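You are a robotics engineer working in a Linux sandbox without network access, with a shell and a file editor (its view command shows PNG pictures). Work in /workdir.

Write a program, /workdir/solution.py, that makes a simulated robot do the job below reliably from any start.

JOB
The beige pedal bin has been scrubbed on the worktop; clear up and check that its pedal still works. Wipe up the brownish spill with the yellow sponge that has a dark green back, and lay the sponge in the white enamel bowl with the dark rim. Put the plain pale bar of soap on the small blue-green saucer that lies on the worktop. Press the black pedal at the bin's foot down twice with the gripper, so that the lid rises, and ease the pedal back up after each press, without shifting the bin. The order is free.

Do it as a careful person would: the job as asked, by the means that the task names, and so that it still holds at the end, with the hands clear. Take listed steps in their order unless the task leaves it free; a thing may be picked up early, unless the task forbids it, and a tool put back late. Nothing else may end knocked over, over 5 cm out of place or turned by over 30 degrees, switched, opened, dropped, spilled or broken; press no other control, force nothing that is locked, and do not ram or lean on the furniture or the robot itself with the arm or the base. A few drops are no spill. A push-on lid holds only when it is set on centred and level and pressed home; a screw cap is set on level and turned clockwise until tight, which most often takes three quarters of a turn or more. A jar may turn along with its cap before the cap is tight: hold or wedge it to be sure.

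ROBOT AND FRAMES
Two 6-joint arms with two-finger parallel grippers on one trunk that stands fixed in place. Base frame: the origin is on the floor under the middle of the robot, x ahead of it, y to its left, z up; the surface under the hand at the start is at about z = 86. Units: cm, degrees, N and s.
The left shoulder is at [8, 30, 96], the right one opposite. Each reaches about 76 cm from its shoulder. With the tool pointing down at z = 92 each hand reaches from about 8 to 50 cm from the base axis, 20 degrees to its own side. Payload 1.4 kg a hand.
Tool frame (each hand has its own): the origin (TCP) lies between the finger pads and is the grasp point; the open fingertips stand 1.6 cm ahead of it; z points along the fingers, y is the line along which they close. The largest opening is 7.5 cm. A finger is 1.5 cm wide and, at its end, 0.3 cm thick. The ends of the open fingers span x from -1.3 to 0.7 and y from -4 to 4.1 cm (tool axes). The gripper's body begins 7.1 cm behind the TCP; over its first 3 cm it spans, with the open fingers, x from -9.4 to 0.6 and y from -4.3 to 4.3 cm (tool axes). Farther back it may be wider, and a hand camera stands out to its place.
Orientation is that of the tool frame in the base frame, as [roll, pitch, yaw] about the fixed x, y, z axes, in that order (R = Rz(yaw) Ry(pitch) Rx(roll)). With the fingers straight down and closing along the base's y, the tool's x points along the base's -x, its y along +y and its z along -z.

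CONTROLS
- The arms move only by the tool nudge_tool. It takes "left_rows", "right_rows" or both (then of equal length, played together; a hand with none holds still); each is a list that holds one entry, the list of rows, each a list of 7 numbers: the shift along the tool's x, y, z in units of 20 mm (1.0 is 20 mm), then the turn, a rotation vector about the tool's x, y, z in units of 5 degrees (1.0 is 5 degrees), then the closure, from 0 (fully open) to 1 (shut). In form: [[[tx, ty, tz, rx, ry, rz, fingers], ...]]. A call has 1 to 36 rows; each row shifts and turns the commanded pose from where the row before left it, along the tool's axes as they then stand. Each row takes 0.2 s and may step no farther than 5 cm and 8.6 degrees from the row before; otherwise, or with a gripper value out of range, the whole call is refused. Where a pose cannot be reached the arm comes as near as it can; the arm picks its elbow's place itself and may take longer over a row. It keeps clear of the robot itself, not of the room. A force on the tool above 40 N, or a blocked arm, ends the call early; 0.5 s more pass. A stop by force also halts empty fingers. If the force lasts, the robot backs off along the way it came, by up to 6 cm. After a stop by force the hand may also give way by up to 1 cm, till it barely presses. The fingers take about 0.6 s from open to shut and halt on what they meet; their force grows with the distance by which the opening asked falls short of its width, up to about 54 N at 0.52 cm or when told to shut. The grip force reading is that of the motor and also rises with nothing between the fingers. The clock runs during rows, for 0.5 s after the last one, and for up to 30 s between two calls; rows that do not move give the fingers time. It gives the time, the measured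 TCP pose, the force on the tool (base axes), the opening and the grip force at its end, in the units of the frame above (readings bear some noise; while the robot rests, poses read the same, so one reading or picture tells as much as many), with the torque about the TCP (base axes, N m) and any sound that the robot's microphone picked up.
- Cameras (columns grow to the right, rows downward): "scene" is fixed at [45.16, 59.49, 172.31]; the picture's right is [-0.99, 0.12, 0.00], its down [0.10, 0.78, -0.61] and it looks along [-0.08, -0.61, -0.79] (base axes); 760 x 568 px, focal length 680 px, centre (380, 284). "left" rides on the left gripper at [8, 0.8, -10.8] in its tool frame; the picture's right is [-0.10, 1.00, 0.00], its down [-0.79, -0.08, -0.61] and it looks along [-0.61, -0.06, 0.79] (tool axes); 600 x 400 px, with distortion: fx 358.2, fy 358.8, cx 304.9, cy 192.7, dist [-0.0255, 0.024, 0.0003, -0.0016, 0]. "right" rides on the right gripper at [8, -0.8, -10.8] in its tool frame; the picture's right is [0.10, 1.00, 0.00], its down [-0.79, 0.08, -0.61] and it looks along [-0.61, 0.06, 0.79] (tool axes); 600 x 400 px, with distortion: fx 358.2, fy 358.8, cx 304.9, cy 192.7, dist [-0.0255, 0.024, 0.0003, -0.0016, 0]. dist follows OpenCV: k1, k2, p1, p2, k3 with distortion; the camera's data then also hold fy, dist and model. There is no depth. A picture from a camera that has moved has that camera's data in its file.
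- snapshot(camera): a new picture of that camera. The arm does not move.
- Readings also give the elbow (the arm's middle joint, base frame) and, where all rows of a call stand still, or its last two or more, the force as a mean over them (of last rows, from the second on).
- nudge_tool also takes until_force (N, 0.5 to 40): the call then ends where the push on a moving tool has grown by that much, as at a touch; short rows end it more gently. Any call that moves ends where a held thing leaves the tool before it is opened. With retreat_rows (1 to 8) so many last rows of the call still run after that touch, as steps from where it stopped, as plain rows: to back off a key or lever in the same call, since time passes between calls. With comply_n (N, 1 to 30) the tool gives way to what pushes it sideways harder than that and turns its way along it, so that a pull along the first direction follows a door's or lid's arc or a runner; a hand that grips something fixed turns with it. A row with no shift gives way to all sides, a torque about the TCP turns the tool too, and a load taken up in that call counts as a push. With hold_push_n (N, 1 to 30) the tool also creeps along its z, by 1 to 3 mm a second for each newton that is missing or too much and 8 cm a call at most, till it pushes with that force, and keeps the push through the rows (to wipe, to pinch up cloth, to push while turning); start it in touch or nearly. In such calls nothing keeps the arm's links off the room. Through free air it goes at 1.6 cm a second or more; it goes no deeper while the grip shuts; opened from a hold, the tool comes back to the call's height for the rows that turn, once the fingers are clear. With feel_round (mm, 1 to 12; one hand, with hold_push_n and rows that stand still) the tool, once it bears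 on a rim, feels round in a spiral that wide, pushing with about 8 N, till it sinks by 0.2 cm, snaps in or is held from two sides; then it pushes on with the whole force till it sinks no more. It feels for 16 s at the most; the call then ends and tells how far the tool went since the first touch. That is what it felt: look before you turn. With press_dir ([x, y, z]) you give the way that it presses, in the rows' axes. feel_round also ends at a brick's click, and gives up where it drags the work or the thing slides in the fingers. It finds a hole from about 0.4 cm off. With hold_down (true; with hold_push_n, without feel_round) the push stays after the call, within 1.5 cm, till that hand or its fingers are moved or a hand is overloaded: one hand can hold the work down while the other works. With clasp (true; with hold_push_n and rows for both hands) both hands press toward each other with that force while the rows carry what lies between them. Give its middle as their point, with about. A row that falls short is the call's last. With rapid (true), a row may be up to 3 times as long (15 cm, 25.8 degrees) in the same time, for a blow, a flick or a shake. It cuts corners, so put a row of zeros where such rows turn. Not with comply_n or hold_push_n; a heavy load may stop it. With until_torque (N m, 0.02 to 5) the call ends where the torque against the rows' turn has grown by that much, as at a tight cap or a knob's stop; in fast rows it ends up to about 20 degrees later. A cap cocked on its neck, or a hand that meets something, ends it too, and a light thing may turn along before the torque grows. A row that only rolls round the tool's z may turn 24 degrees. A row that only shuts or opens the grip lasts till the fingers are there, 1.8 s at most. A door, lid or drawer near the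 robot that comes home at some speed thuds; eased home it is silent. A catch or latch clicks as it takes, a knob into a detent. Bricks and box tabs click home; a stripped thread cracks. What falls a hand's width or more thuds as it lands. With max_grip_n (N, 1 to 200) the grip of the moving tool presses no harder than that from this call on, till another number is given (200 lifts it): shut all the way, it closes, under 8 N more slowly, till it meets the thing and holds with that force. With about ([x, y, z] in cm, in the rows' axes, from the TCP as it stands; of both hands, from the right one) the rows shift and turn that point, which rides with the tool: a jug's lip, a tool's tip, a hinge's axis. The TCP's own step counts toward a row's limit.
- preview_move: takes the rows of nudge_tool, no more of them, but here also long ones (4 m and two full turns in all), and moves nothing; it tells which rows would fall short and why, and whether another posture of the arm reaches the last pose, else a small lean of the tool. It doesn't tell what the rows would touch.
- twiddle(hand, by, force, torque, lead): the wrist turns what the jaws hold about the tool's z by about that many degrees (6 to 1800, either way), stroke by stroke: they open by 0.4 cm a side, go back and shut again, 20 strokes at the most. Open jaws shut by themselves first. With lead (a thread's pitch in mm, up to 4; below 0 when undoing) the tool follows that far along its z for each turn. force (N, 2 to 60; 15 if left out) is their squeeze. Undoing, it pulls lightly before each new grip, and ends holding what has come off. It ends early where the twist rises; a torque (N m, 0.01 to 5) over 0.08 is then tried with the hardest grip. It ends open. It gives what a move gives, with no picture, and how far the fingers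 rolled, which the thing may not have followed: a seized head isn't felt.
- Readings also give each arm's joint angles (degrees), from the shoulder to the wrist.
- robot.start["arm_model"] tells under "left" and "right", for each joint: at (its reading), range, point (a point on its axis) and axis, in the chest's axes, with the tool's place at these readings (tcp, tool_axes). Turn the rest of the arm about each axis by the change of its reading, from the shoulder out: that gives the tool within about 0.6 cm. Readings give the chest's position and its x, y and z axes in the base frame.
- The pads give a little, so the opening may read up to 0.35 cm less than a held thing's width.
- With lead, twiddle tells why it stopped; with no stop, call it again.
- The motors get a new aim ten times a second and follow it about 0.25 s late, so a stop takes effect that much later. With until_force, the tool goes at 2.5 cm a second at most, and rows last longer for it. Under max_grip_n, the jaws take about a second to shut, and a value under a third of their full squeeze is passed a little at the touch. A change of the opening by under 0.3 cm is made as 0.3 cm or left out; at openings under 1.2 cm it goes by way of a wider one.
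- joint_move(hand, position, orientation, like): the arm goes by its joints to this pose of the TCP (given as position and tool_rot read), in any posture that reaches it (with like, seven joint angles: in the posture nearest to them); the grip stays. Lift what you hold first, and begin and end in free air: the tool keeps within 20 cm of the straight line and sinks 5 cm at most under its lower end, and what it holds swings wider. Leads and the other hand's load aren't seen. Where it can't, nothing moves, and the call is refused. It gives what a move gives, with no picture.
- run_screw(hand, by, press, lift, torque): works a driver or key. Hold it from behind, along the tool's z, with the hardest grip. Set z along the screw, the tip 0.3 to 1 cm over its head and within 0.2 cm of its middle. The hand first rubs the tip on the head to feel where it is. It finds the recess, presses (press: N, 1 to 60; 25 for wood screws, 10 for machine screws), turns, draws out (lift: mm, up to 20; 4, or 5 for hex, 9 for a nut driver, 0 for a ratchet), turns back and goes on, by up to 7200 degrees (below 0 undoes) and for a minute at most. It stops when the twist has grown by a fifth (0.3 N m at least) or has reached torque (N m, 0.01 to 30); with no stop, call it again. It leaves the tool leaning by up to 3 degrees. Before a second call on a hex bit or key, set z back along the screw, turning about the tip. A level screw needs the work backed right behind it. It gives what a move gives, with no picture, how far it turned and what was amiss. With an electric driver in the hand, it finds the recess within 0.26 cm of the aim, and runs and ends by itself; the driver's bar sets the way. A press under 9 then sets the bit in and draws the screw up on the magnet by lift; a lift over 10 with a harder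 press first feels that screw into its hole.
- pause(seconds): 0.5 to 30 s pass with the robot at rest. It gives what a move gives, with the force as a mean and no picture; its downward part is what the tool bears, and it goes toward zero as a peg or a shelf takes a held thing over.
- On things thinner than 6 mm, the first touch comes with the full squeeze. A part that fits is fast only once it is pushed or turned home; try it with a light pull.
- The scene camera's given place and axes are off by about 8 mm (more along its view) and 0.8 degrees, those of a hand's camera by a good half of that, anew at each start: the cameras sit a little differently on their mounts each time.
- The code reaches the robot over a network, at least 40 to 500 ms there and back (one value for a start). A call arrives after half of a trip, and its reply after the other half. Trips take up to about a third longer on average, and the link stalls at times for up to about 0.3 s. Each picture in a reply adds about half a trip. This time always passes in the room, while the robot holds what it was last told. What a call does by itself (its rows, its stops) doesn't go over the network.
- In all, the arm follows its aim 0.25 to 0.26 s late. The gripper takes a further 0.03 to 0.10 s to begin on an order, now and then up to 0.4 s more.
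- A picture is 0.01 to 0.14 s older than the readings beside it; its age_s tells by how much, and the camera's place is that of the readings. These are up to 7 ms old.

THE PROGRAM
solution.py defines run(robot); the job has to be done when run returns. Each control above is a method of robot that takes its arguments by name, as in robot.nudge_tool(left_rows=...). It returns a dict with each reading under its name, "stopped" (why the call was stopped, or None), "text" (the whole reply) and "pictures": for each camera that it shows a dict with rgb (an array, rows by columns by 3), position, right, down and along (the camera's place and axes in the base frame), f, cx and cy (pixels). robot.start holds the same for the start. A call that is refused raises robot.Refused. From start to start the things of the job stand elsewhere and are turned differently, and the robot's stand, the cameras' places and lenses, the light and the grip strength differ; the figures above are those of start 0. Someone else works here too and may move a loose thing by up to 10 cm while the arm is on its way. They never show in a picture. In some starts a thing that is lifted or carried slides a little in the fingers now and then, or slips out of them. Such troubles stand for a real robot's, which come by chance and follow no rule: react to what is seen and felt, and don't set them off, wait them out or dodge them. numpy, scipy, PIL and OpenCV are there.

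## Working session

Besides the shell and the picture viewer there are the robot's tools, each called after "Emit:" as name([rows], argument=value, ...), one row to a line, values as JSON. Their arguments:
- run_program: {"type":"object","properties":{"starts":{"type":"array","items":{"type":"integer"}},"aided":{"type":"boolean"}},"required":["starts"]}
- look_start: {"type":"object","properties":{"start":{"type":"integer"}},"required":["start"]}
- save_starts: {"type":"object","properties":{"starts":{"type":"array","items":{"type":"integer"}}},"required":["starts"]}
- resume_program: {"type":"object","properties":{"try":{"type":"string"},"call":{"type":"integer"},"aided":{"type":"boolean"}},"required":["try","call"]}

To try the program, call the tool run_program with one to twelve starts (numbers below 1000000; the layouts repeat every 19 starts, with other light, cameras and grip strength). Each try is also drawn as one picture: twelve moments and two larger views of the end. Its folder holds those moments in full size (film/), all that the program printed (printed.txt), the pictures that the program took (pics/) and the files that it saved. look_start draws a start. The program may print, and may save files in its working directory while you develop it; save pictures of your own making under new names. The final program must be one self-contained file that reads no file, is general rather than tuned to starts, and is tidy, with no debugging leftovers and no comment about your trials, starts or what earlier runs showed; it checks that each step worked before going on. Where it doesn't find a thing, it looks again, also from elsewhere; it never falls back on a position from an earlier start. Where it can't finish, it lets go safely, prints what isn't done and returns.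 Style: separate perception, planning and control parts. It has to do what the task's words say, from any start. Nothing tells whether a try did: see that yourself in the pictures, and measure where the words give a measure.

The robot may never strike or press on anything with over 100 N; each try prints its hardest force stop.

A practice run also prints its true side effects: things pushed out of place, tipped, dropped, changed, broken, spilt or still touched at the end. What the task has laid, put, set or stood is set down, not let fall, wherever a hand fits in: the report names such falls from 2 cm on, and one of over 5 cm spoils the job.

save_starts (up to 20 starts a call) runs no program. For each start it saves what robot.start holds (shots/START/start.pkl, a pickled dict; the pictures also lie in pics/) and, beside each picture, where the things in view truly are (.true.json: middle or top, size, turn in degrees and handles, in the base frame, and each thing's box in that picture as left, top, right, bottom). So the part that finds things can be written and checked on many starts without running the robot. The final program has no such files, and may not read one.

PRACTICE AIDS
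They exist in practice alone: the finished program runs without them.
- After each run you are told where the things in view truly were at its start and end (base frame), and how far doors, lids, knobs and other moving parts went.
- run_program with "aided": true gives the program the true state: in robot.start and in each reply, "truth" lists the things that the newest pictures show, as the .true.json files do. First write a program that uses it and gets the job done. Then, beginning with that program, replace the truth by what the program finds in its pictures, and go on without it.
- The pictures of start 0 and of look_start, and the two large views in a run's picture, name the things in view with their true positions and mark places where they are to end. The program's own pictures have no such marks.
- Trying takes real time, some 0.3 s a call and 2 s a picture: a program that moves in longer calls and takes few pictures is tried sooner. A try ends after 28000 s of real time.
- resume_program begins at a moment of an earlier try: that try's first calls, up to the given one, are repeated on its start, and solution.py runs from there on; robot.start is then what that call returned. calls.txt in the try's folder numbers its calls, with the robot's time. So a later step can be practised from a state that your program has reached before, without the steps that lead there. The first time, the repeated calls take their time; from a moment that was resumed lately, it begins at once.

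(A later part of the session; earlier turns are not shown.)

```bash
cd /workdir; cat src/c_planning.py; cat tmp/lg.sh tmp/rp.py tmp/show.py tmp/ed.py
```

```text
# =============================================================================
# Planning
# =============================================================================

JOINT_LOW = np.array([-140, -80, 22, -86, -86, -115])
JOINT_HIGH = np.array([165, 112, 170, 86, 86, 115])
NEUTRAL = from_rpy(0, 160, 0)           # the tool's turn, relative to the arm's swing, that routes are reckoned from
WALLS = {name: np.vstack([chain(a, b, 9) for a, b in zip(section, section[1:])]) for name, section in {
    "bowl": ((0, 0.7), (4.3, 0.8), (5.5, 1.0), (6.5, 1.9), (7.4, 3.2), (8.3, 5.4)),
    "saucer": ((0, 0.8), (5.0, 0.9), (6.3, 1.05))}.items()}     # radius and height along a section
CLUTTER_HEIGHT = 6.0
MOUNT_RADIUS, MOUNT_HEIGHT = 7.5, 18.0  # the foot of an arm, which its own hand keeps clear of
INNER_RADIUS = 26.0                     # nearer to that foot a hand is not drawn in
GRIP_HEIGHT = {"soap": 2.4, "sponge": 2.4}      # of the TCP over a thing's foot
CARRY_RISE, LOOK_RISE, AIM_RISE, PRESS_RISE = 3.2, 7.0, 3.2, 3.0
PEDAL_TRAVEL = 2.7
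LOW_STEP, HIGH_STEP = 1.0, 5.1          # from the prop up to the working fingertip, at the ends of a rock
WIPE_RUN_OUT = 3.5


def joint_slack(posture):
    """Degrees by which the joint nearest to its limit stays inside."""
    return float(np.minimum(posture.joints - JOINT_LOW, JOINT_HIGH - posture.joints).min())


def box_distance(points, pose, size):
    beyond = np.abs(pose.inverse.carry(points) - [0, 0, size[2] / 2]) - np.array(size) / 2
    return np.linalg.norm(np.maximum(beyond, 0), axis=1) + np.minimum(beyond.max(axis=1), 0)


def drum_distance(points, centre, radius, height):
    beyond = np.c_[np.hypot(*(points - centre)[:, :2].T) - radius, points[:, 2] - TOP - height]
    return np.linalg.norm(np.maximum(beyond, 0), axis=1) + np.minimum(beyond.max(axis=1), 0)


def distance_to(thing, pose, points):
    if thing in WALLS:
        section = np.c_[np.hypot(*(points - pose.p)[:, :2].T), points[:, 2] - TOP]
        return np.linalg.norm(section[:, None] - WALLS[thing], axis=2).min(axis=1) - 0.15
    if thing == "bin":
        lid_tab = box_distance(points, pose @ Pose.flat([2, 0], 0, BIN_HEIGHT - 7), (6, 11, 10))
        return np.minimum(lid_tab, drum_distance(points, pose.carry([PEDAL_TO_BIN, 0, 0]), BIN_RADIUS + 0.3, BIN_HEIGHT + 25))
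    return box_distance(points, pose, MODELS[thing].size)


def load_balls(thing, in_tool):
    """Balls along the lower edges of a held thing, in the tool frame."""
    length, width, _ = MODELS[thing].size
    points = grid(length - 1, width - 1, 0.5, 6)
    return carry_balls(in_tool, np.c_[points, np.full(len(points), 0.5)])


def backed(pose, rise):
    """A tool pose raised, and drawn back the more the fingers are tilted."""
    return pose.shifted(rise * (UP - 0.7 * pose.R[:, 2] * [1, 1, 0]))


class Space:
    """Where one hand, with what it holds, may go."""

    def __init__(self, world, hand, gap=7.5, load=None, ignored=()):
        self.belief, self.clutter, self.hand = world.belief, world.clutter_distance, hand
        self.balls = np.vstack([hand_balls(hand, gap)] + ([] if load is None else [load]))
        self.own = len(hand_balls(hand, gap))
        things = {**self.belief.things, "bin": self.belief.pose("pedal")}
        self.things = {thing: pose for thing, pose in things.items() if pose and thing not in ignored}

    def slack(self, pose):
        return joint_slack(Posture(self.hand, self.belief.reading_for(self.hand, pose)))

    def clearance(self, pose, grounded=False):
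        """The least distance to anything; a grounded load may touch the worktop."""
        balls = np.vstack([carry_balls(pose, self.balls), Posture(self.hand, pose).balls])
        points, distances = balls[:, :3], balls[:, 2] - TOP
        if grounded:
            distances[self.own:len(self.balls)] = np.inf
        distances[:self.own] = np.minimum(distances[:self.own], drum_distance(points[:self.own], arm_base(self.hand), MOUNT_RADIUS, MOUNT_HEIGHT))
        for thing, place in self.things.items():
            distances = np.minimum(distances, distance_to(thing, place, points))
        distances = np.minimum(distances, np.hypot(self.clutter[cells_of(points)], np.maximum(points[:, 2] - TOP - CLUTTER_HEIGHT, 0)))
        return float((distances - balls[:, 3]).min())

    def allows(self, poses, margin=0.4, slack=5.0):
        return (all(self.slack(pose) >= slack for pose in poses)
                and all(self.clearance(pose, grounded=True) >= margin for pose in poses))

    def coordinates(self, pose):
        """Radius, swing, height and turn of a pose about the arm's own axis."""
        out = pose.p - arm_base(self.hand)
        swing = azimuth(out)
        return np.r_[np.hypot(*out[:2]), swing, pose.p[2], turn_vector(turn([0, 0, -swing]) @ pose.R @ NEUTRAL.T)]

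    def pose_at(self, coordinates):
        radius, swing, height = coordinates[:3]
        point = arm_base(self.hand) * [1, 1, 0] + radius * heading(swing) + height * UP
        return Pose(point, turn([0, 0, swing]) @ turn(coordinates[3:]) @ NEUTRAL)

    def raised(self, coordinates, rise, inward):
        """A via point above and behind a pose, drawn in till the arm reaches it."""
        via = coordinates + [0, 0, rise, 0, 0, 0]
        via[0] = max(via[0] - inward, min(via[0], INNER_RADIUS))
        while self.slack(self.pose_at(via)) < 3 and via[0] > INNER_RADIUS:
            via[0] -= 1.0
        return via

    def over(self, pose, rise):
        """A pose above another one that the arm reaches."""
        coordinates = self.coordinates(pose)
        return self.pose_at(self.raised(coordinates, rise, coordinates[0] - self.coordinates(backed(pose, rise))[0]))

    def unfolded(self, pose):
        """A pose taken out and up from the arm's foot, if it is cramped there."""
        lacking = max(INNER_RADIUS - self.coordinates(pose)[0], 0)
        return self.pose_at(self.coordinates(pose) + [lacking, 0, 0.55 * lacking, 0, 0, 0])

    def sweep(self, corners):
        """Poses about 2 cm apart along a line of coordinates."""
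        line = [corners[0]]
        for a, b in zip(corners, corners[1:]):
            length = np.linalg.norm((b - a) * [1, np.radians(max(a[0], b[0])), 1, 0.3, 0.3, 0.3])
            line.extend(chain(a, b, int(length / 2) + 2)[1:])
        return [self.pose_at(coordinates) for coordinates in line]

    def routes(self, first, last):
        """Lines of coordinates from one pose to another, the lowest and shortest first."""
        yield [first, last]
        for rise, inward in ((0, 6), (2, 0), (4, 0), (0, 12), (3, 6), (6, 2), (4, 12), (0, 20), (9, 6), (6, 20), (12, 14)):
            height = max(first[2], last[2]) + rise
            near, far = (self.raised(end, height - end[2], inward) for end in (first, last))
            yield from ([first, far, last], [first, near, last], [first, near, far, last])
        for radius, height in ((30, 97), (26, 103)):
            yield [first, *(np.r_[radius, end[1], height, 0, 0, 0] for end in (first, last)), last]

    def route(self, start, goal, margin=2.0):
        """Poses that lead from start to goal clear of everything, or None."""
        ends = [(pose.p, self.clearance(pose) - 0.2) for pose in (start, goal)]
        least_slack = min(0.0, self.slack(start) - 1, self.slack(goal) - 1)

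        def safe(pose, wanted):
            needed = min(wanted, *(room + 0.1 * np.linalg.norm(pose.p - point) for point, room in ends))
            return self.clearance(pose) >= needed and self.slack(pose) >= least_slack

        for wanted in (margin, margin / 2):
            for corners in self.routes(self.coordinates(start), self.coordinates(goal)):
                poses = self.sweep(corners)
                if all(safe(pose, wanted) for pose in poses[2::3] + poses[1::3] + poses[::3]):
                    return poses
        return None


@dataclass(frozen=True)
class Hold:
    """A way to hold a block across its width."""
    thing: str
    hand: str
    tilt: float
    offset: float       # from the middle toward the near end

    @property
    def in_thing(self):
        return Pose.tool([-self.offset, 0, GRIP_HEIGHT[self.thing]], 0, self.tilt)

    @property
    def cost(self):
        return 0.02 * self.tilt + 0.3 * max(self.tilt - 48, 0) + 0.3 * self.offset ** 2


@dataclass(frozen=True)
class Grasp:
    """A hold from one end of a thing, perhaps leaning across it to gain reach."""
    hold: Hold
    bearing: float
    lean: float = 0.0

    def tool_at(self, pose):
        frame = Pose.flat(pose.p, self.bearing + wrap(pose.yaw - self.bearing, 180), pose.p[2])
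        tool = frame @ self.hold.in_thing
        return tool.twisted(np.r_[0.05 * abs(self.lean) * UP, self.lean * frame.R[:, 0]])


@dataclass(frozen=True)
class Press:
    """A way to work the pedal with one open finger; the other one can be propped on the worktop."""
    hand: str
    bearing: float      # from the prop toward the working finger, in the pedal's frame
    lean: float         # about the line through both
    side: int           # which finger works

    @property
    def tips(self):
        """The lowest corners of the working finger and of the prop, in the tool frame."""
        corner = -1.1 if self.lean * self.side > 0 else 0.5
        return np.array([[corner, 3.75 * self.side, 1.6], [corner, -4.05 * self.side, 1.6]])

    def tool_at(self, pedal, height=PEDAL_TOP, step=LOW_STEP):
        """With the working fingertip that high over the worktop, and the prop a step lower."""
        slope = np.degrees(np.arcsin(step / np.linalg.norm(self.tips[0] - self.tips[1])))
        axes = from_rpy(self.lean, -slope, self.bearing) @ from_rpy(180, 0, 90 * self.side)
        spot = np.array([-0.4, -1.8 * heading(self.bearing)[1], height])
        return Pose.flat(pedal.p, pedal.yaw) @ Pose(spot - axes @ self.tips[0], axes)


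def rest_height(thing, target, short):
    """How high the foot of a level thing rests that lies short of a dish's middle."""
    length, width, _ = MODELS[thing].size
    return float(np.interp(np.hypot(length / 2 + short, width / 2) - 0.3, *WALLS[target].T)) + 0.1


def above_target(tool, thing, in_tool, target):
    """The pose, clear of a dish's rim, from which a held thing is lowered to a placing pose."""
    lowest = carry_balls(tool, load_balls(thing, in_tool))[:, 2].min() - 0.5
    return backed(tool, max(TOP + MODELS[target].size[2] + 1.6 - lowest, CARRY_RISE))


class Planner:
    """Chooses holds, places and strokes that the arms can reach without touching anything."""

    def __init__(self, world):
        self.world, self.belief = world, world.belief

    def space(self, hand, **options):
        return Space(self.world, hand, **options)

    def holds(self, thing, offsets):
        holds = [Hold(thing, hand, tilt, offset) for hand, tilt, offset in product(SIDE, (10, 20, 28, 35, 40, 45, 49, 52), offsets)]
        return sorted(holds, key=lambda hold: hold.cost)

    def can_take(self, grasp, pose):
        tool = grasp.tool_at(pose)
        return self.space(grasp.hold.hand, ignored=[grasp.hold.thing]).allows([tool, backed(tool, AIM_RISE)])

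    def grasp(self, hold, pose, leans=(0,)):
        """A way to take a thing that lies at a pose, or None."""
        straight = azimuth(pose.p - arm_base(hold.hand))
        bearing = straight + wrap(pose.yaw - straight, 180)
        options = (Grasp(hold, bearing + flip, lean) for lean, flip in product(leans, (0, 180)))
        return next((grasp for grasp in options if self.can_take(grasp, pose)), None)

    def placing(self, hold, target, ease=0.0):
        """(cost, pose of the held thing) for laying it on the saucer or in the bowl, or None; ease narrows the margins."""
        thing, centre = hold.thing, self.belief.pose(target).p
        straight = azimuth(centre - arm_base(hold.hand))
        bare = self.space(hold.hand, gap=MODELS[thing].size[1] + 0.8, ignored=[thing])
        laden = self.space(hold.hand, load=load_balls(thing, hold.in_thing.inverse), ignored=[thing, target])
        options = []
        for short, nose_up, aside in product((0, 0.7, 1.4, 2.0), (-6, 0, 4, 8), (0, -15, 15, -30, 30)):
            rest = rest_height(thing, target, short) + MODELS[thing].size[0] / 2 * abs(np.radians(nose_up))
            pose = Pose.of([*(centre - short * heading(straight + aside))[:2], TOP + rest, 0, -nose_up, straight + aside])
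            slack = joint_slack(Posture(hold.hand, pose @ hold.in_thing))
            if slack > -1 - 8 * ease:
                options.append((0.7 * short ** 2 + 0.02 * nose_up ** 2 + 0.01 * abs(aside) + 0.15 * max(20 - slack, 0), pose))
        for cost, pose in sorted(options, key=lambda option: option[0]):
            tool = pose @ hold.in_thing
            above = above_target(tool, thing, hold.in_thing.inverse, target)
            if (bare.clearance(tool) >= 0.3 - ease and bare.allows([above], 1.0 - ease, 1.0 - 8 * ease)
                    and laden.clearance(above) > 1.0 - ease):
                return cost, pose
        return None

    def strokes(self, hold, spill, ease=0.0):
        """(cost, poses of the sponge) that draw its face over all of a spill and back, or None; ease narrows the margins."""
        space = self.space(hold.hand, gap=6.0, load=load_balls("sponge", hold.in_thing.inverse), ignored=["sponge"])
        straight = azimuth(spill.mean(axis=0) - arm_base(hold.hand))
        for run_out, aside in product((WIPE_RUN_OUT, WIPE_RUN_OUT - 1.5), (0, -15, 15, -30, 30, -50, 50)):
            frame = Pose.flat(spill.mean(axis=0), straight + aside)
            local = frame.inverse.carry(spill)
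            low, high = local.min(axis=0), local.max(axis=0)
            spread = max((high[0] - low[0]) / 2 - 3.0, 0.7)
            near, far = (low[0] + high[0]) / 2 - spread, (low[0] + high[0]) / 2 + spread
            right, left = low[1] - run_out, high[1] + run_out
            poses = [frame @ Pose.flat(corner, 0, 0) for corner in ((near, right), (near, left), (far, left), (far, right))]
            tools = [pose @ hold.in_thing for pose in poses]
            between = [a.twisted(a.twist_to(b) / 2) for a, b in zip(tools, tools[1:] + tools[:1])]
            lifted = [tool.shifted(0.4 * UP) for tool in tools + between]
            if space.allows(lifted + [backed(tools[0], CARRY_RISE)], margin=0.8 - ease, slack=8.0 - 8 * ease):
                return 0.01 * abs(aside) + WIPE_RUN_OUT - run_out + 0.08 * max(25 - min(map(space.slack, tools)), 0), poses
        return None

    def transfer(self, thing, use, offsets):
        """(grasp, None) if a grasp serves the use, else (grasp, tool pose) to move the thing first; or None."""
        useful = sorted(((hold.cost + plan[0], hold) for hold in self.holds(thing, offsets) for plan in [use(hold)] if plan),
                        key=lambda pair: pair[0])
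        if not useful:
            return None
        pose = self.belief.pose(thing)
        cost, direct = next(((cost, grasp) for cost, hold in useful for grasp in [self.grasp(hold, pose)] if grasp), (np.inf, None))
        if cost < useful[0][0] + 2.5:
            return direct, None
        return self.regrip(pose, [hold for _, hold in useful[:4]]) or (direct and (direct, None))

    def regrip(self, pose, wanted):
        """A grasp, and a tool pose to set the thing down at so that one of the wanted holds can take it."""
        thing = wanted[0].thing
        for leans in ((0,), (5, -5), (10, -10), (16, -16)):
            grasps = list(filter(None, (self.grasp(hold, pose, leans) for hold in self.holds(thing, (0, 1.5, 2.5)))))[:10]
            for second, spot in product(wanted if grasps else (), self.world.free_spots(thing, pose.p)[:40]):
                for aside in (0, -25, 25):
                    lying = Pose.flat(spot, azimuth(spot - arm_base(second.hand)) + aside)
                    if self.grasp(second, lying):
                        for grasp in grasps:
                            down = self.grasp(grasp.hold, lying)
                            if down:
                                return grasp, down.tool_at(lying)
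        return None

    def pedal_press(self):
        """The press that bends the soft joints least and keeps clear of the bin, or None."""
        pedal, options = self.belief.pose("pedal"), []
        for way in product(SIDE, range(-75, 76, 15), (-30, -24, -18, -12, 12, 18, 24, 30), (1, -1)):
            press = Press(*way)
            ends = ((press.tool_at(pedal), 16, press.tips[0]), (press.tool_at(pedal, HIGH_STEP, HIGH_STEP), 12, press.tips.mean(axis=0)))
            if all(joint_slack(Posture(press.hand, tool)) > 10 for tool, _, _ in ends):
                bends = [tool.twist_to(Posture(press.hand, tool).pressing(-force * UP, point)) for tool, force, point in ends]
                options.append((max(np.linalg.norm(bend * [2, 2, 2, 1, 1, 1]) for bend in bends), press))
        for margin, (_, press) in product((1.6, 1.0), sorted(options, key=lambda option: option[0])):
            heights = ((PEDAL_TOP + PRESS_RISE, LOW_STEP), (PEDAL_TOP, LOW_STEP), (LOW_STEP + 2, LOW_STEP), (HIGH_STEP + 2, HIGH_STEP))
            if self.space(press.hand, ignored=["pedal"]).allows([press.tool_at(pedal, *pair) for pair in heights], margin, 6.0):
                return press
        return None


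def park_pose(hand):
    """Out of the way, beside the robot."""
    swing = 70 * SIDE[hand]
    return Pose.tool(arm_base(hand) + 25 * heading(swing) + 6 * UP, swing, 25)


def survey_pose(hand, swing, distance=0.0):
    """High and near the robot, with the camera looking out over the worktop, or at a place that far away."""
    return Pose.tool(arm_base(hand) + np.clip(distance - 22, 27, 38) * heading(swing) + 11 * UP, swing, np.interp(distance, [45, 60], [18, 26]))
#!/bin/bash
# lg.sh dir from to
sed 's/, /,/g' /workdir/runs/$1/log.txt | grep -v -E ' step_to| travel| rise| take_for|pick ->' | awk -v a=${2:-0} -v b=${3:-9999} '$1+0>=a && $1+0<=b' | sed 's/| err.*//' | cut -c1-${4:-200}
# replay(run, n): runs the current sources on recorded replies up to call n; returns the job
exec(open('/workdir/tmp/ld.py').read())
class Stop(BaseException): pass
class Fake:
    class Refused(Exception): pass
    def __init__(s,rec,n): s.rec=rec; s.start=rec[0][2]; s.i=0; s.n=n
    def __getattr__(s,name):
        def call(**k):
            if s.i>=s.n or s.i+1>=len(s.rec): raise Stop
            s.i+=1
            if s.rec[s.i][0]!=name or (name=='snapshot' and k!=s.rec[s.i][1]): print('diverged at',s.i); raise Stop
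            return s.rec[s.i][2]
        return call
def replay(run,n,code=None):
    rec=pickle.load(open(f'/workdir/runs/{run}/rec.pkl','rb'))
    job=Job(Fake(rec,n))
    try: job.run()
    except Stop: pass
    return job,rec
def plan_image(W,path='/workdir/tmp/v.png'):
    im=np.zeros(W.bare.shape+(3,),np.uint8); im[W.bare]=(60,110,160); im[W.clutter_distance<=0]=(0,0,255)
    if W.spill is not None: im[cells_of(W.spill)]=(255,0,255)
    for t,p in W.belief.things.items():
        for part in MODELS[t].parts:
            r,c=cells_of(p.carry(part)); cv2.polylines(im,[cv2.convexHull(np.c_[c,r].astype(np.int32))],True,(0,255,0))
    cv2.imwrite(path,cv2.resize(im[::-1,::-1],None,fx=1.5,fy=1.5))
import sys,cv2,numpy as np,pickle
rec=pickle.load(open(sys.argv[1]+'/rec.pkl','rb')); ims=[]
for n in sys.argv[2:]:
    c,p=list(rec[int(n)][2]['pictures'].items())[0]; im=cv2.resize(np.asarray(p['rgb'],np.uint8)[...,::-1],(540,380),interpolation=cv2.INTER_AREA)
    if c!='scene': im=im[::-1,::-1].copy()
    cv2.putText(im,n,(5,22),0,.7,(0,0,255),2); ims.append(im)
c=3 if len(ims)>4 else 2
while len(ims)%c: ims.append(ims[0]*0)
cv2.imwrite('tmp/v.png',np.vstack([np.hstack(ims[i:i+c]) for i in range(0,len(ims),c)]))
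def sub(path, old, new, count=1):
    s=open(path).read(); assert s.count(old)>=1, (path, old); open(path,'w').write(s.replace(old,new,count))
def between(path, a, b, new):
    s=open(path).read(); i=s.index(a); j=s.index(b,i) if b else len(s); open(path,'w').write(s[:i]+new+s[j:])
g='/workdir/src/a_geometry.py'; b='/workdir/src/b_perception.py'; c='/workdir/src/c_planning.py'; d='/workdir/src/d_control.py'; e='/workdir/src/e_job.py'; z='/workdir/src/z_dev.py'
```

```bash
cd /workdir; tmp/lg.sh 029_start10 20 70 | grep -v '  #' | head -60; echo; tmp/lg.sh 029_start7 95 140 | grep -v '  #' | head -50
```

```text
 22.3 #13 look left ['saucer'] saucer[69.5,6.0,86.0,0.3] 
 30.4 #16 look right ['bowl','pedal','soap','sponge'] bowl[68.0,-18.0,86.0,4.8] pedal[54.1,30.2,86.0,0.6] soap[40.5,4.1,86.0,15.9] sponge[43.4,-23.4,86.0,0.3] 
 32.3 #18 look right ['bowl','soap','sponge'] bowl[67.6,-18.3,86.0,4.8] soap[40.2,4.0,86.0,15.5] sponge[43.0,-23.5,86.0,-0.1] 
 34.9 #20 look right ['bowl','sponge'] bowl[67.4,-18.4,86.0,4.6] sponge[42.7,-23.5,86.0,-0.5] 
 34.9 likeliest_spill => ([48.9,-7.0,86.0],49.8125,[(1.3,[49.0,-7.0]),(0.8,[88.0,40.0]),(0.4,[44.0,-18.0]),(0.4,[36.0,-23.0]),(1.1,[49.0,-7.0]),(0.9,[48.0,20.0]),(0.8,[49.0,-7.0]),(0.5,[44.0,-18.0]),(
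 34.9 put_soap_on_saucer
 34.9 find soap saucer
 34.9 lay soap saucer (0 1.2 2.2 2.8)
 39.2 line_up left Grasp(hold=Hold(thing='soap',hand='left',tilt=49,offset=0),bearing=15.206546879577829,lean=0)
 44.3 #23 look left ['saucer','soap'] saucer[69.2,5.5,86.0,-0.9] soap[40.1,4.0,86.0,15.2] 
 47.4 #26 look left []  
 47.4 TROUBLE the soap isn't where it was
 47.4 recover
 47.4 let_go left
 51.8 put_soap_on_saucer
 51.8 find soap saucer
 51.8 #29 look scene ['bowl','pedal','saucer','sponge'] bowl[67.4,-18.4,86.0,5.1] pedal[54.0,29.9,86.0,-0.1] saucer[69.2,5.5,86.0,-0.8] sponge[42.7,-23.5,86.0,-0.4] 
 51.8 survey
 57.7 #31 look scene ['bowl','pedal','saucer','soap','sponge'] bowl[67.4,-18.3,86.0,5.1] pedal[54.0,30.0,86.0,-0.0] saucer[69.1,5.5,86.0,-1.2] soap[40.1,4.0,86.0,15.2] sponge[42.7,-23.5,86.0,-0.4] 
 63.0 #33 look left ['bowl','saucer','soap','sponge'] bowl[67.3,-18.3,86.0,4.9] saucer[69.1,5.5,86.0,-1.0] soap[40.1,4.0,86.0,15.2] sponge[42.7,-23.5,86.0,-0.4] 
 65.2 #35 look left ['saucer','soap','sponge'] saucer[69.1,5.5,86.0,-0.9] soap[40.1,4.0,86.0,15.2] sponge[42.7,-23.5,86.0,-0.4] 
 67.6 #37 look left []  

105.1 let_go right
109.1 #63 look right ['bowl','sponge'] bowl[73.9,-18.6,86.0,-1.5] sponge[53.7,-13.0,86.0,28.2] 
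109.1 sponge_hangs_on => False
109.1 wipe -> right
109.1 spill_left right
109.1 look_toward . right
111.9 #65 look right ['bowl','sponge'] bowl[73.9,-18.5,86.0,-1.5] sponge[53.7,-13.1,86.0,28.1] 
111.9 look_toward -> (. {'bowl','sponge'})
111.9 leftovers => (0.0,np.float64(0.89))
111.9 spill_left -> .
111.9 put_sponge_in_bowl
111.9 find bowl
111.9 find sponge
111.9 lay sponge bowl (0 1.2 2.2 3.2)
111.9 line_up right Grasp(hold=Hold(thing='sponge',hand='right',tilt=49,offset=1.2),bearing=28.052012953972397,lean=0)
115.4 #67 look right ['bowl','sponge'] bowl[73.9,-18.5,86.0,-1.5] sponge[53.7,-13.1,85.9,28.4] 
118.5 #70 look right ['bowl'] bowl[73.9,-18.5,86.0,-1.5] 
118.5 TROUBLE the sponge isn't where it was
118.5 recover
118.5 let_go right
123.0 put_sponge_in_bowl
123.0 find bowl
123.0 sponge_in_bowl right
123.0 #73 look right ['bowl'] bowl[73.9,-18.5,86.0,-1.5] 
123.0 sponge_in_bowl => False
123.0 look_toward . right
125.8 #75 look right ['bowl','sponge'] bowl[73.9,-18.5,86.0,-1.5] sponge[53.9,-13.0,85.7,28.8] 
125.8 look_toward -> (. {'bowl','sponge'})
125.8 sponge_in_bowl => False
125.8 sponge_in_bowl -> .
125.8 find sponge
125.8 lay sponge bowl (0 1.2 2.2 3.2)
125.8 line_up right Grasp(hold=Hold(thing='sponge',hand='right',tilt=49,offset=1.2),bearing=28.759388721023566,lean=0)
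129.1 #77 look right ['bowl','sponge'] bowl[73.9,-18.6,86.0,-1.5] sponge[53.8,-13.0,85.9,28.8] 
132.0 #80 look right ['bowl'] bowl[73.9,-18.6,86.0,-1.5] 
132.0 TROUBLE the sponge isn't where it was
132.0 recover
132.0 let_go right
136.5 put_sponge_in_bowl
136.5 find bowl
136.5 sponge_in_bowl right
136.5 #83 look right ['bowl','sponge'] bowl[73.9,-18.6,86.0,-1.5] sponge[54.0,-13.0,85.9,28.7] 
136.5 sponge_in_bowl => False
136.5 look_toward . right
139.0 #85 look right ['bowl','sponge'] bowl[73.9,-18.5,86.0,-1.5] sponge[53.9,-13.0,85.9,28.7] 
139.0 look_toward -> (. {'bowl','sponge'})
139.0 sponge_in_bowl => False
139.0 sponge_in_bowl -> .
139.0 find sponge
139.0 lay sponge bowl (0 1.2 2.2 3.2)
```

```bash
cd /workdir; tmp/lg.sh 029_start22 0 90 | grep -v '  #' | head -70; ls runs/029_start22 runs/029_start22/film
```

```text
  0.0 get_ready
  5.7 survey
 12.9 #7 look scene ['bowl','pedal','saucer','soap','sponge'] bowl[77.4,-25.4,86.0,0.8] pedal[53.8,19.2,86.0,0.5] saucer[60.1,-5.2,86.0,-3.8] soap[46.5,-5.8,86.0,62.5] sponge[37.3,-21.4,86.0,98.7] 
 18.9 #9 look left ['pedal','soap','sponge'] pedal[53.7,17.7,86.0,3.5] soap[48.5,-8.6,86.0,66.0] sponge[40.0,-24.9,86.0,104.1] 
 21.1 #11 look left ['pedal','saucer','soap','sponge'] pedal[53.3,19.0,86.0,2.8] saucer[61.2,-5.5,86.0,-3.6] soap[47.4,-7.2,86.0,65.9] sponge[38.9,-23.5,86.0,102.3] 
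 23.4 #13 look left ['pedal'] pedal[53.4,19.2,86.0,1.6] 
 31.4 #16 look right ['pedal','soap','sponge'] pedal[53.9,20.2,86.0,2.3] soap[47.6,-5.6,86.0,64.9] sponge[39.0,-21.7,86.0,101.3] 
 33.5 #18 look right ['bowl','pedal','soap','sponge'] bowl[78.9,-24.4,86.0,1.1] pedal[54.0,20.2,86.0,1.4] soap[47.1,-5.4,86.0,63.4] sponge[38.1,-21.1,86.0,99.5] 
 36.0 #20 look right ['bowl','sponge'] bowl[78.8,-24.6,86.0,0.6] sponge[37.9,-21.0,86.0,99.1] 
 36.0 likeliest_spill => ([49.1,-17.8,86.0],46.875,[(1.2,[88.0,30.0]),(0.9,[80.0,-67.0]),(0.8,[50.0,-18.0]),(0.5,[52.0,0.0]),(0.3,[51.0,21.0]),(0.7,[49.0,-19.0]),(0.8,[90.0,45.0]),(0.9,[50.0,-18.0]),(
 36.0 put_soap_on_saucer
 36.0 find soap saucer
 36.0 lay soap saucer (0 1.2 2.2 2.8)
 36.0 line_up right Grasp(hold=Hold(thing='soap',hand='right',tilt=40,offset=0),bearing=63.064615427448516,lean=0)
 42.0 #22 look right ['saucer','soap'] saucer[60.9,-4.2,86.0,-2.7] soap[47.0,-5.3,86.0,62.7] 
 44.9 #25 look right ['saucer','soap'] saucer[60.9,-4.2,86.0,-2.9] soap[47.1,-5.3,86.0,62.5] 
 44.9 line_up -> True
 44.9 pick right Grasp(hold=Hold(thing='soap',hand='right',tilt=40,offset=0),bearing=63.064615427448516,lean=0)
 51.3 #30 look scene ['bowl','pedal','saucer','sponge'] bowl[78.1,-24.7,86.0,0.2] pedal[54.1,20.0,86.0,0.9] saucer[60.5,-4.4,86.0,-3.5] sponge[37.8,-20.8,86.0,98.9] 
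 54.5 #32 look scene ['bowl','pedal','sponge'] bowl[78.1,-24.7,86.0,0.1] pedal[54.0,20.0,86.0,1.0] sponge[37.8,-20.8,86.0,98.9] 
 54.5 lower right [60.5,-4.4,89.3]b25t40 [59.2,-5.0,92.5]b25t40
 57.0 let_go right
 61.0 lay -> right
 61.0 #37 look right ['soap'] soap[60.6,-4.3,87.7,24.7] 
 61.0 wipe_spill
 61.0 find sponge
 61.0 wipe .
 61.0 line_up right Grasp(hold=Hold(thing='sponge',hand='right',tilt=10,offset=0),bearing=98.85148956436197,lean=0)
 65.5 #39 look right ['sponge'] sponge[37.7,-20.8,86.0,98.8] 
 68.3 #42 look right ['sponge'] sponge[37.7,-20.8,86.0,98.8] 
 68.3 line_up -> True
 68.3 pick right Grasp(hold=Hold(thing='sponge',hand='right',tilt=10,offset=0),bearing=98.85148956436197,lean=0)
 79.0 lower right [49.8,-25.4,88.2]b16t10 [49.4,-25.5,91.4]b16t10
runs/029_start22:
calls.txt
film
film.png
log.txt
pics
printed.txt
rec.pkl
solution.py

runs/029_start22/film:
00_0s.png
01_13s.png
02_42s.png
03_55s.png
04_74s.png
05_90s.png
06_113s.png
07_130s.png
08_152s.png
09_174s.png
10_212s.png
11_252s.png
```

```bash
cd /workdir; python3 tmp/show.py runs/029_start22 25 30 32 37; cp tmp/v.png tmp/v1.png; python3 tmp/show.py runs/029_start10 23 26 29 31; cp tmp/v.png tmp/v2.png;  python3 tmp/show.py runs/029_start7 67 70 73 80; cp tmp/v.png tmp/v3.png
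```

```text
(no output)
```

View /workdir/tmp/v1.png

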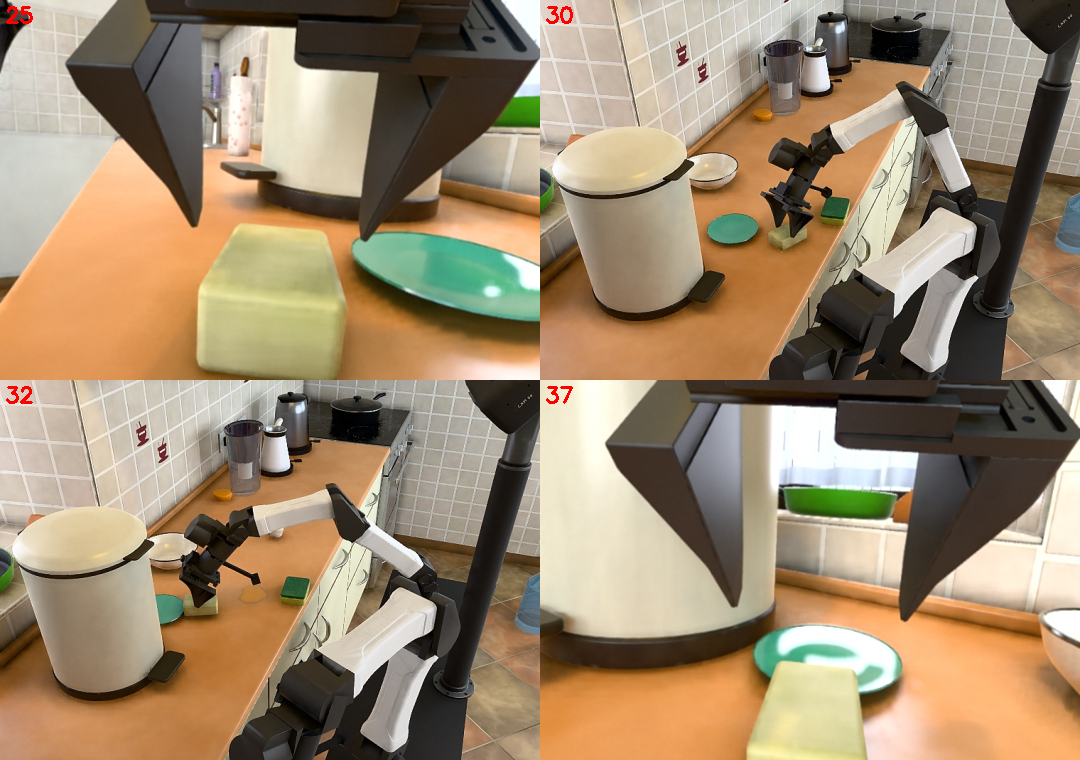

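View /workdir/tmp/v2.png

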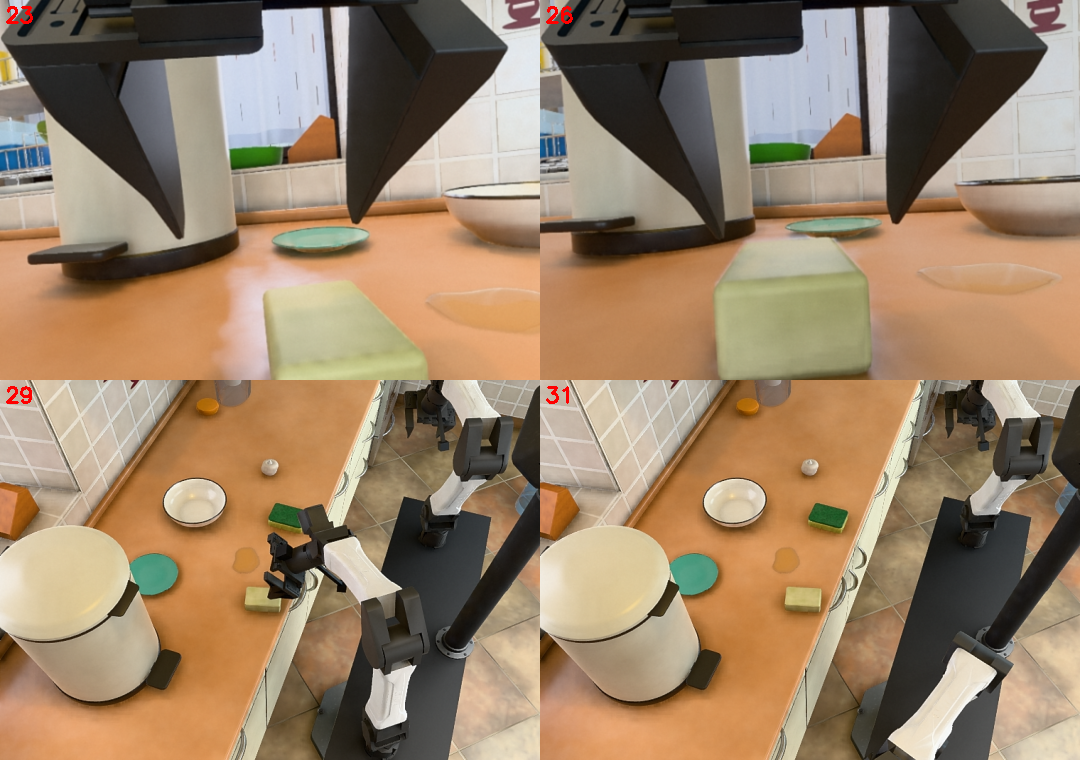

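View /workdir/tmp/v3.png

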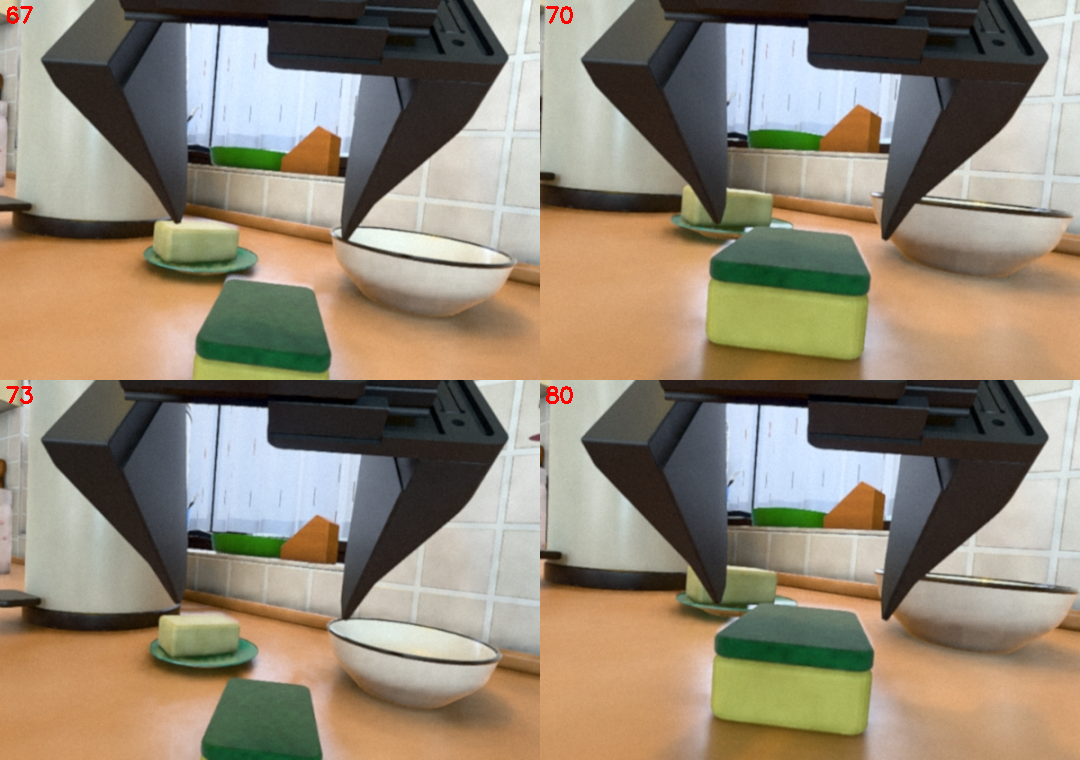

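```bash
cd /workdir; cat runs/029_start22/printed.txt | cut -c1-600; python3 - <<'P'
import pickle
rec=pickle.load(open('runs/029_start22/rec.pkl','rb'))
names={}
for i,(n,k,r) in enumerate(rec):
    for t in r.get('truth',[]):
        c=tuple(round(x,0) for x in t.get('centre',t.get('top',[0,0,0])))
        if names.get(t['name'])!=c: print(i,r['time'],t['name'],c,t.get('size')); names[t['name']]=c
P
```

```text
cpu 12 heard ['click', 'click', 'thud'] []
0 0.0 sponge (39.0, -20.0, 88.0) None
0 0.0 corn basin (79.0, -25.0, 89.0) [17.0, 17.0, 5.6]
0 0.0 olive soap bar (48.0, -5.0, 88.0) [8.5, 5.5, 3.5]
0 0.0 saucer (61.0, -4.0, 87.0) [12.8, 12.8, 1.2]
0 0.0 pedal (55.0, 20.0, 90.0) None
0 0.0 garlic (55.0, -50.0, 88.0) [4.6, 4.6, 4.1]
0 0.0 towel drawer (56.0, -19.0, 71.0) None
0 0.0 utensil drawer (55.0, 29.0, 71.0) None
0 0.0 odds drawer (56.0, -65.0, 71.0) None
1 1.8 pedal bin (70.0, 20.0, 103.0) [25.0, 25.0, 34.5]
10 21.1 pedal bin lid (70.0, 20.0, 122.0) None
29 51.3 olive soap bar (46.0, -6.0, 88.0) [8.5, 5.5, 3.5]
31 54.5 olive soap bar (59.0, -5.0, 89.0) [8.5, 5.5, 3.5]
31 54.5 saucer (69.0, -1.0, 87.0) [12.8, 12.8, 1.2]
33 56.1 olive soap bar (60.0, -4.0, 88.0) [8.5, 5.5, 3.5]
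33 56.1 saucer (70.0, -0.0, 87.0) [12.8, 12.8, 1.2]
34 57.0 olive soap bar (61.0, -4.0, 88.0) [8.5, 5.5, 3.5]
34 57.0 saucer (71.0, -0.0, 87.0) [12.8, 12.8, 1.2]
34 57.0 wooden window wedge (104.0, -2.0, 102.0) [11.0, 7.0, 10.0]
46 75.2 sponge (38.0, -21.0, 90.0) None
47 79.0 sponge (50.0, -25.0, 91.0) None
48 80.2 sponge (51.0, -25.0, 89.0) None
50 81.8 sponge (51.0, -25.0, 88.0) None
54 88.9 sponge (48.0, -12.0, 88.0) None
56 94.6 sponge (53.0, -23.0, 88.0) None
57 95.8 sponge (52.0, -23.0, 88.0) None
72 116.6 sponge (51.0, -23.0, 91.0) None
74 120.3 sponge (74.0, -24.0, 95.0) None
76 122.7 sponge (77.0, -24.0, 91.0) None
78 124.3 sponge (77.0, -24.0, 90.0) None
80 126.5 sponge (78.0, -24.0, 89.0) None
80 126.5 corn basin (79.0, -24.0, 89.0) [17.0, 17.0, 5.6]
81 129.8 corn basin (78.0, -25.0, 89.0) [17.0, 17.0, 5.6]
102 158.8 pedal bin lid (70.0, 20.0, 123.0) None
103 159.7 pedal bin lid (70.0, 20.0, 124.0) None
104 160.5 pedal (55.0, 20.0, 89.0) None
104 160.5 pedal bin lid (71.0, 20.0, 125.0) None
105 161.3 pedal bin lid (72.0, 20.0, 127.0) None
106 162.1 pedal (55.0, 20.0, 88.0) None
107 162.9 pedal (55.0, 20.0, 87.0) None
111 173.7 pedal (55.0, 20.0, 88.0) None
112 181.5 pedal (55.0, 20.0, 89.0) None
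112 181.5 pedal bin lid (71.0, 20.0, 125.0) None
113 189.1 pedal (55.0, 20.0, 90.0) None
113 189.1 pedal bin lid (70.0, 20.0, 122.0) None
130 207.4 pedal bin lid (70.0, 20.0, 123.0) None
131 208.3 pedal (55.0, 20.0, 89.0) None
131 208.3 pedal bin lid (70.0, 20.0, 125.0) None
132 209.1 pedal bin lid (71.0, 20.0, 127.0) None
133 210.0 pedal (55.0, 20.0, 88.0) None
134 210.8 pedal (55.0, 20.0, 87.0) None
138 221.2 pedal (55.0, 20.0, 89.0) None
139 229.0 pedal bin lid (70.0, 20.0, 125.0) None
140 236.6 pedal (55.0, 20.0, 90.0) None
140 236.6 pedal bin lid (70.0, 20.0, 122.0) None
```

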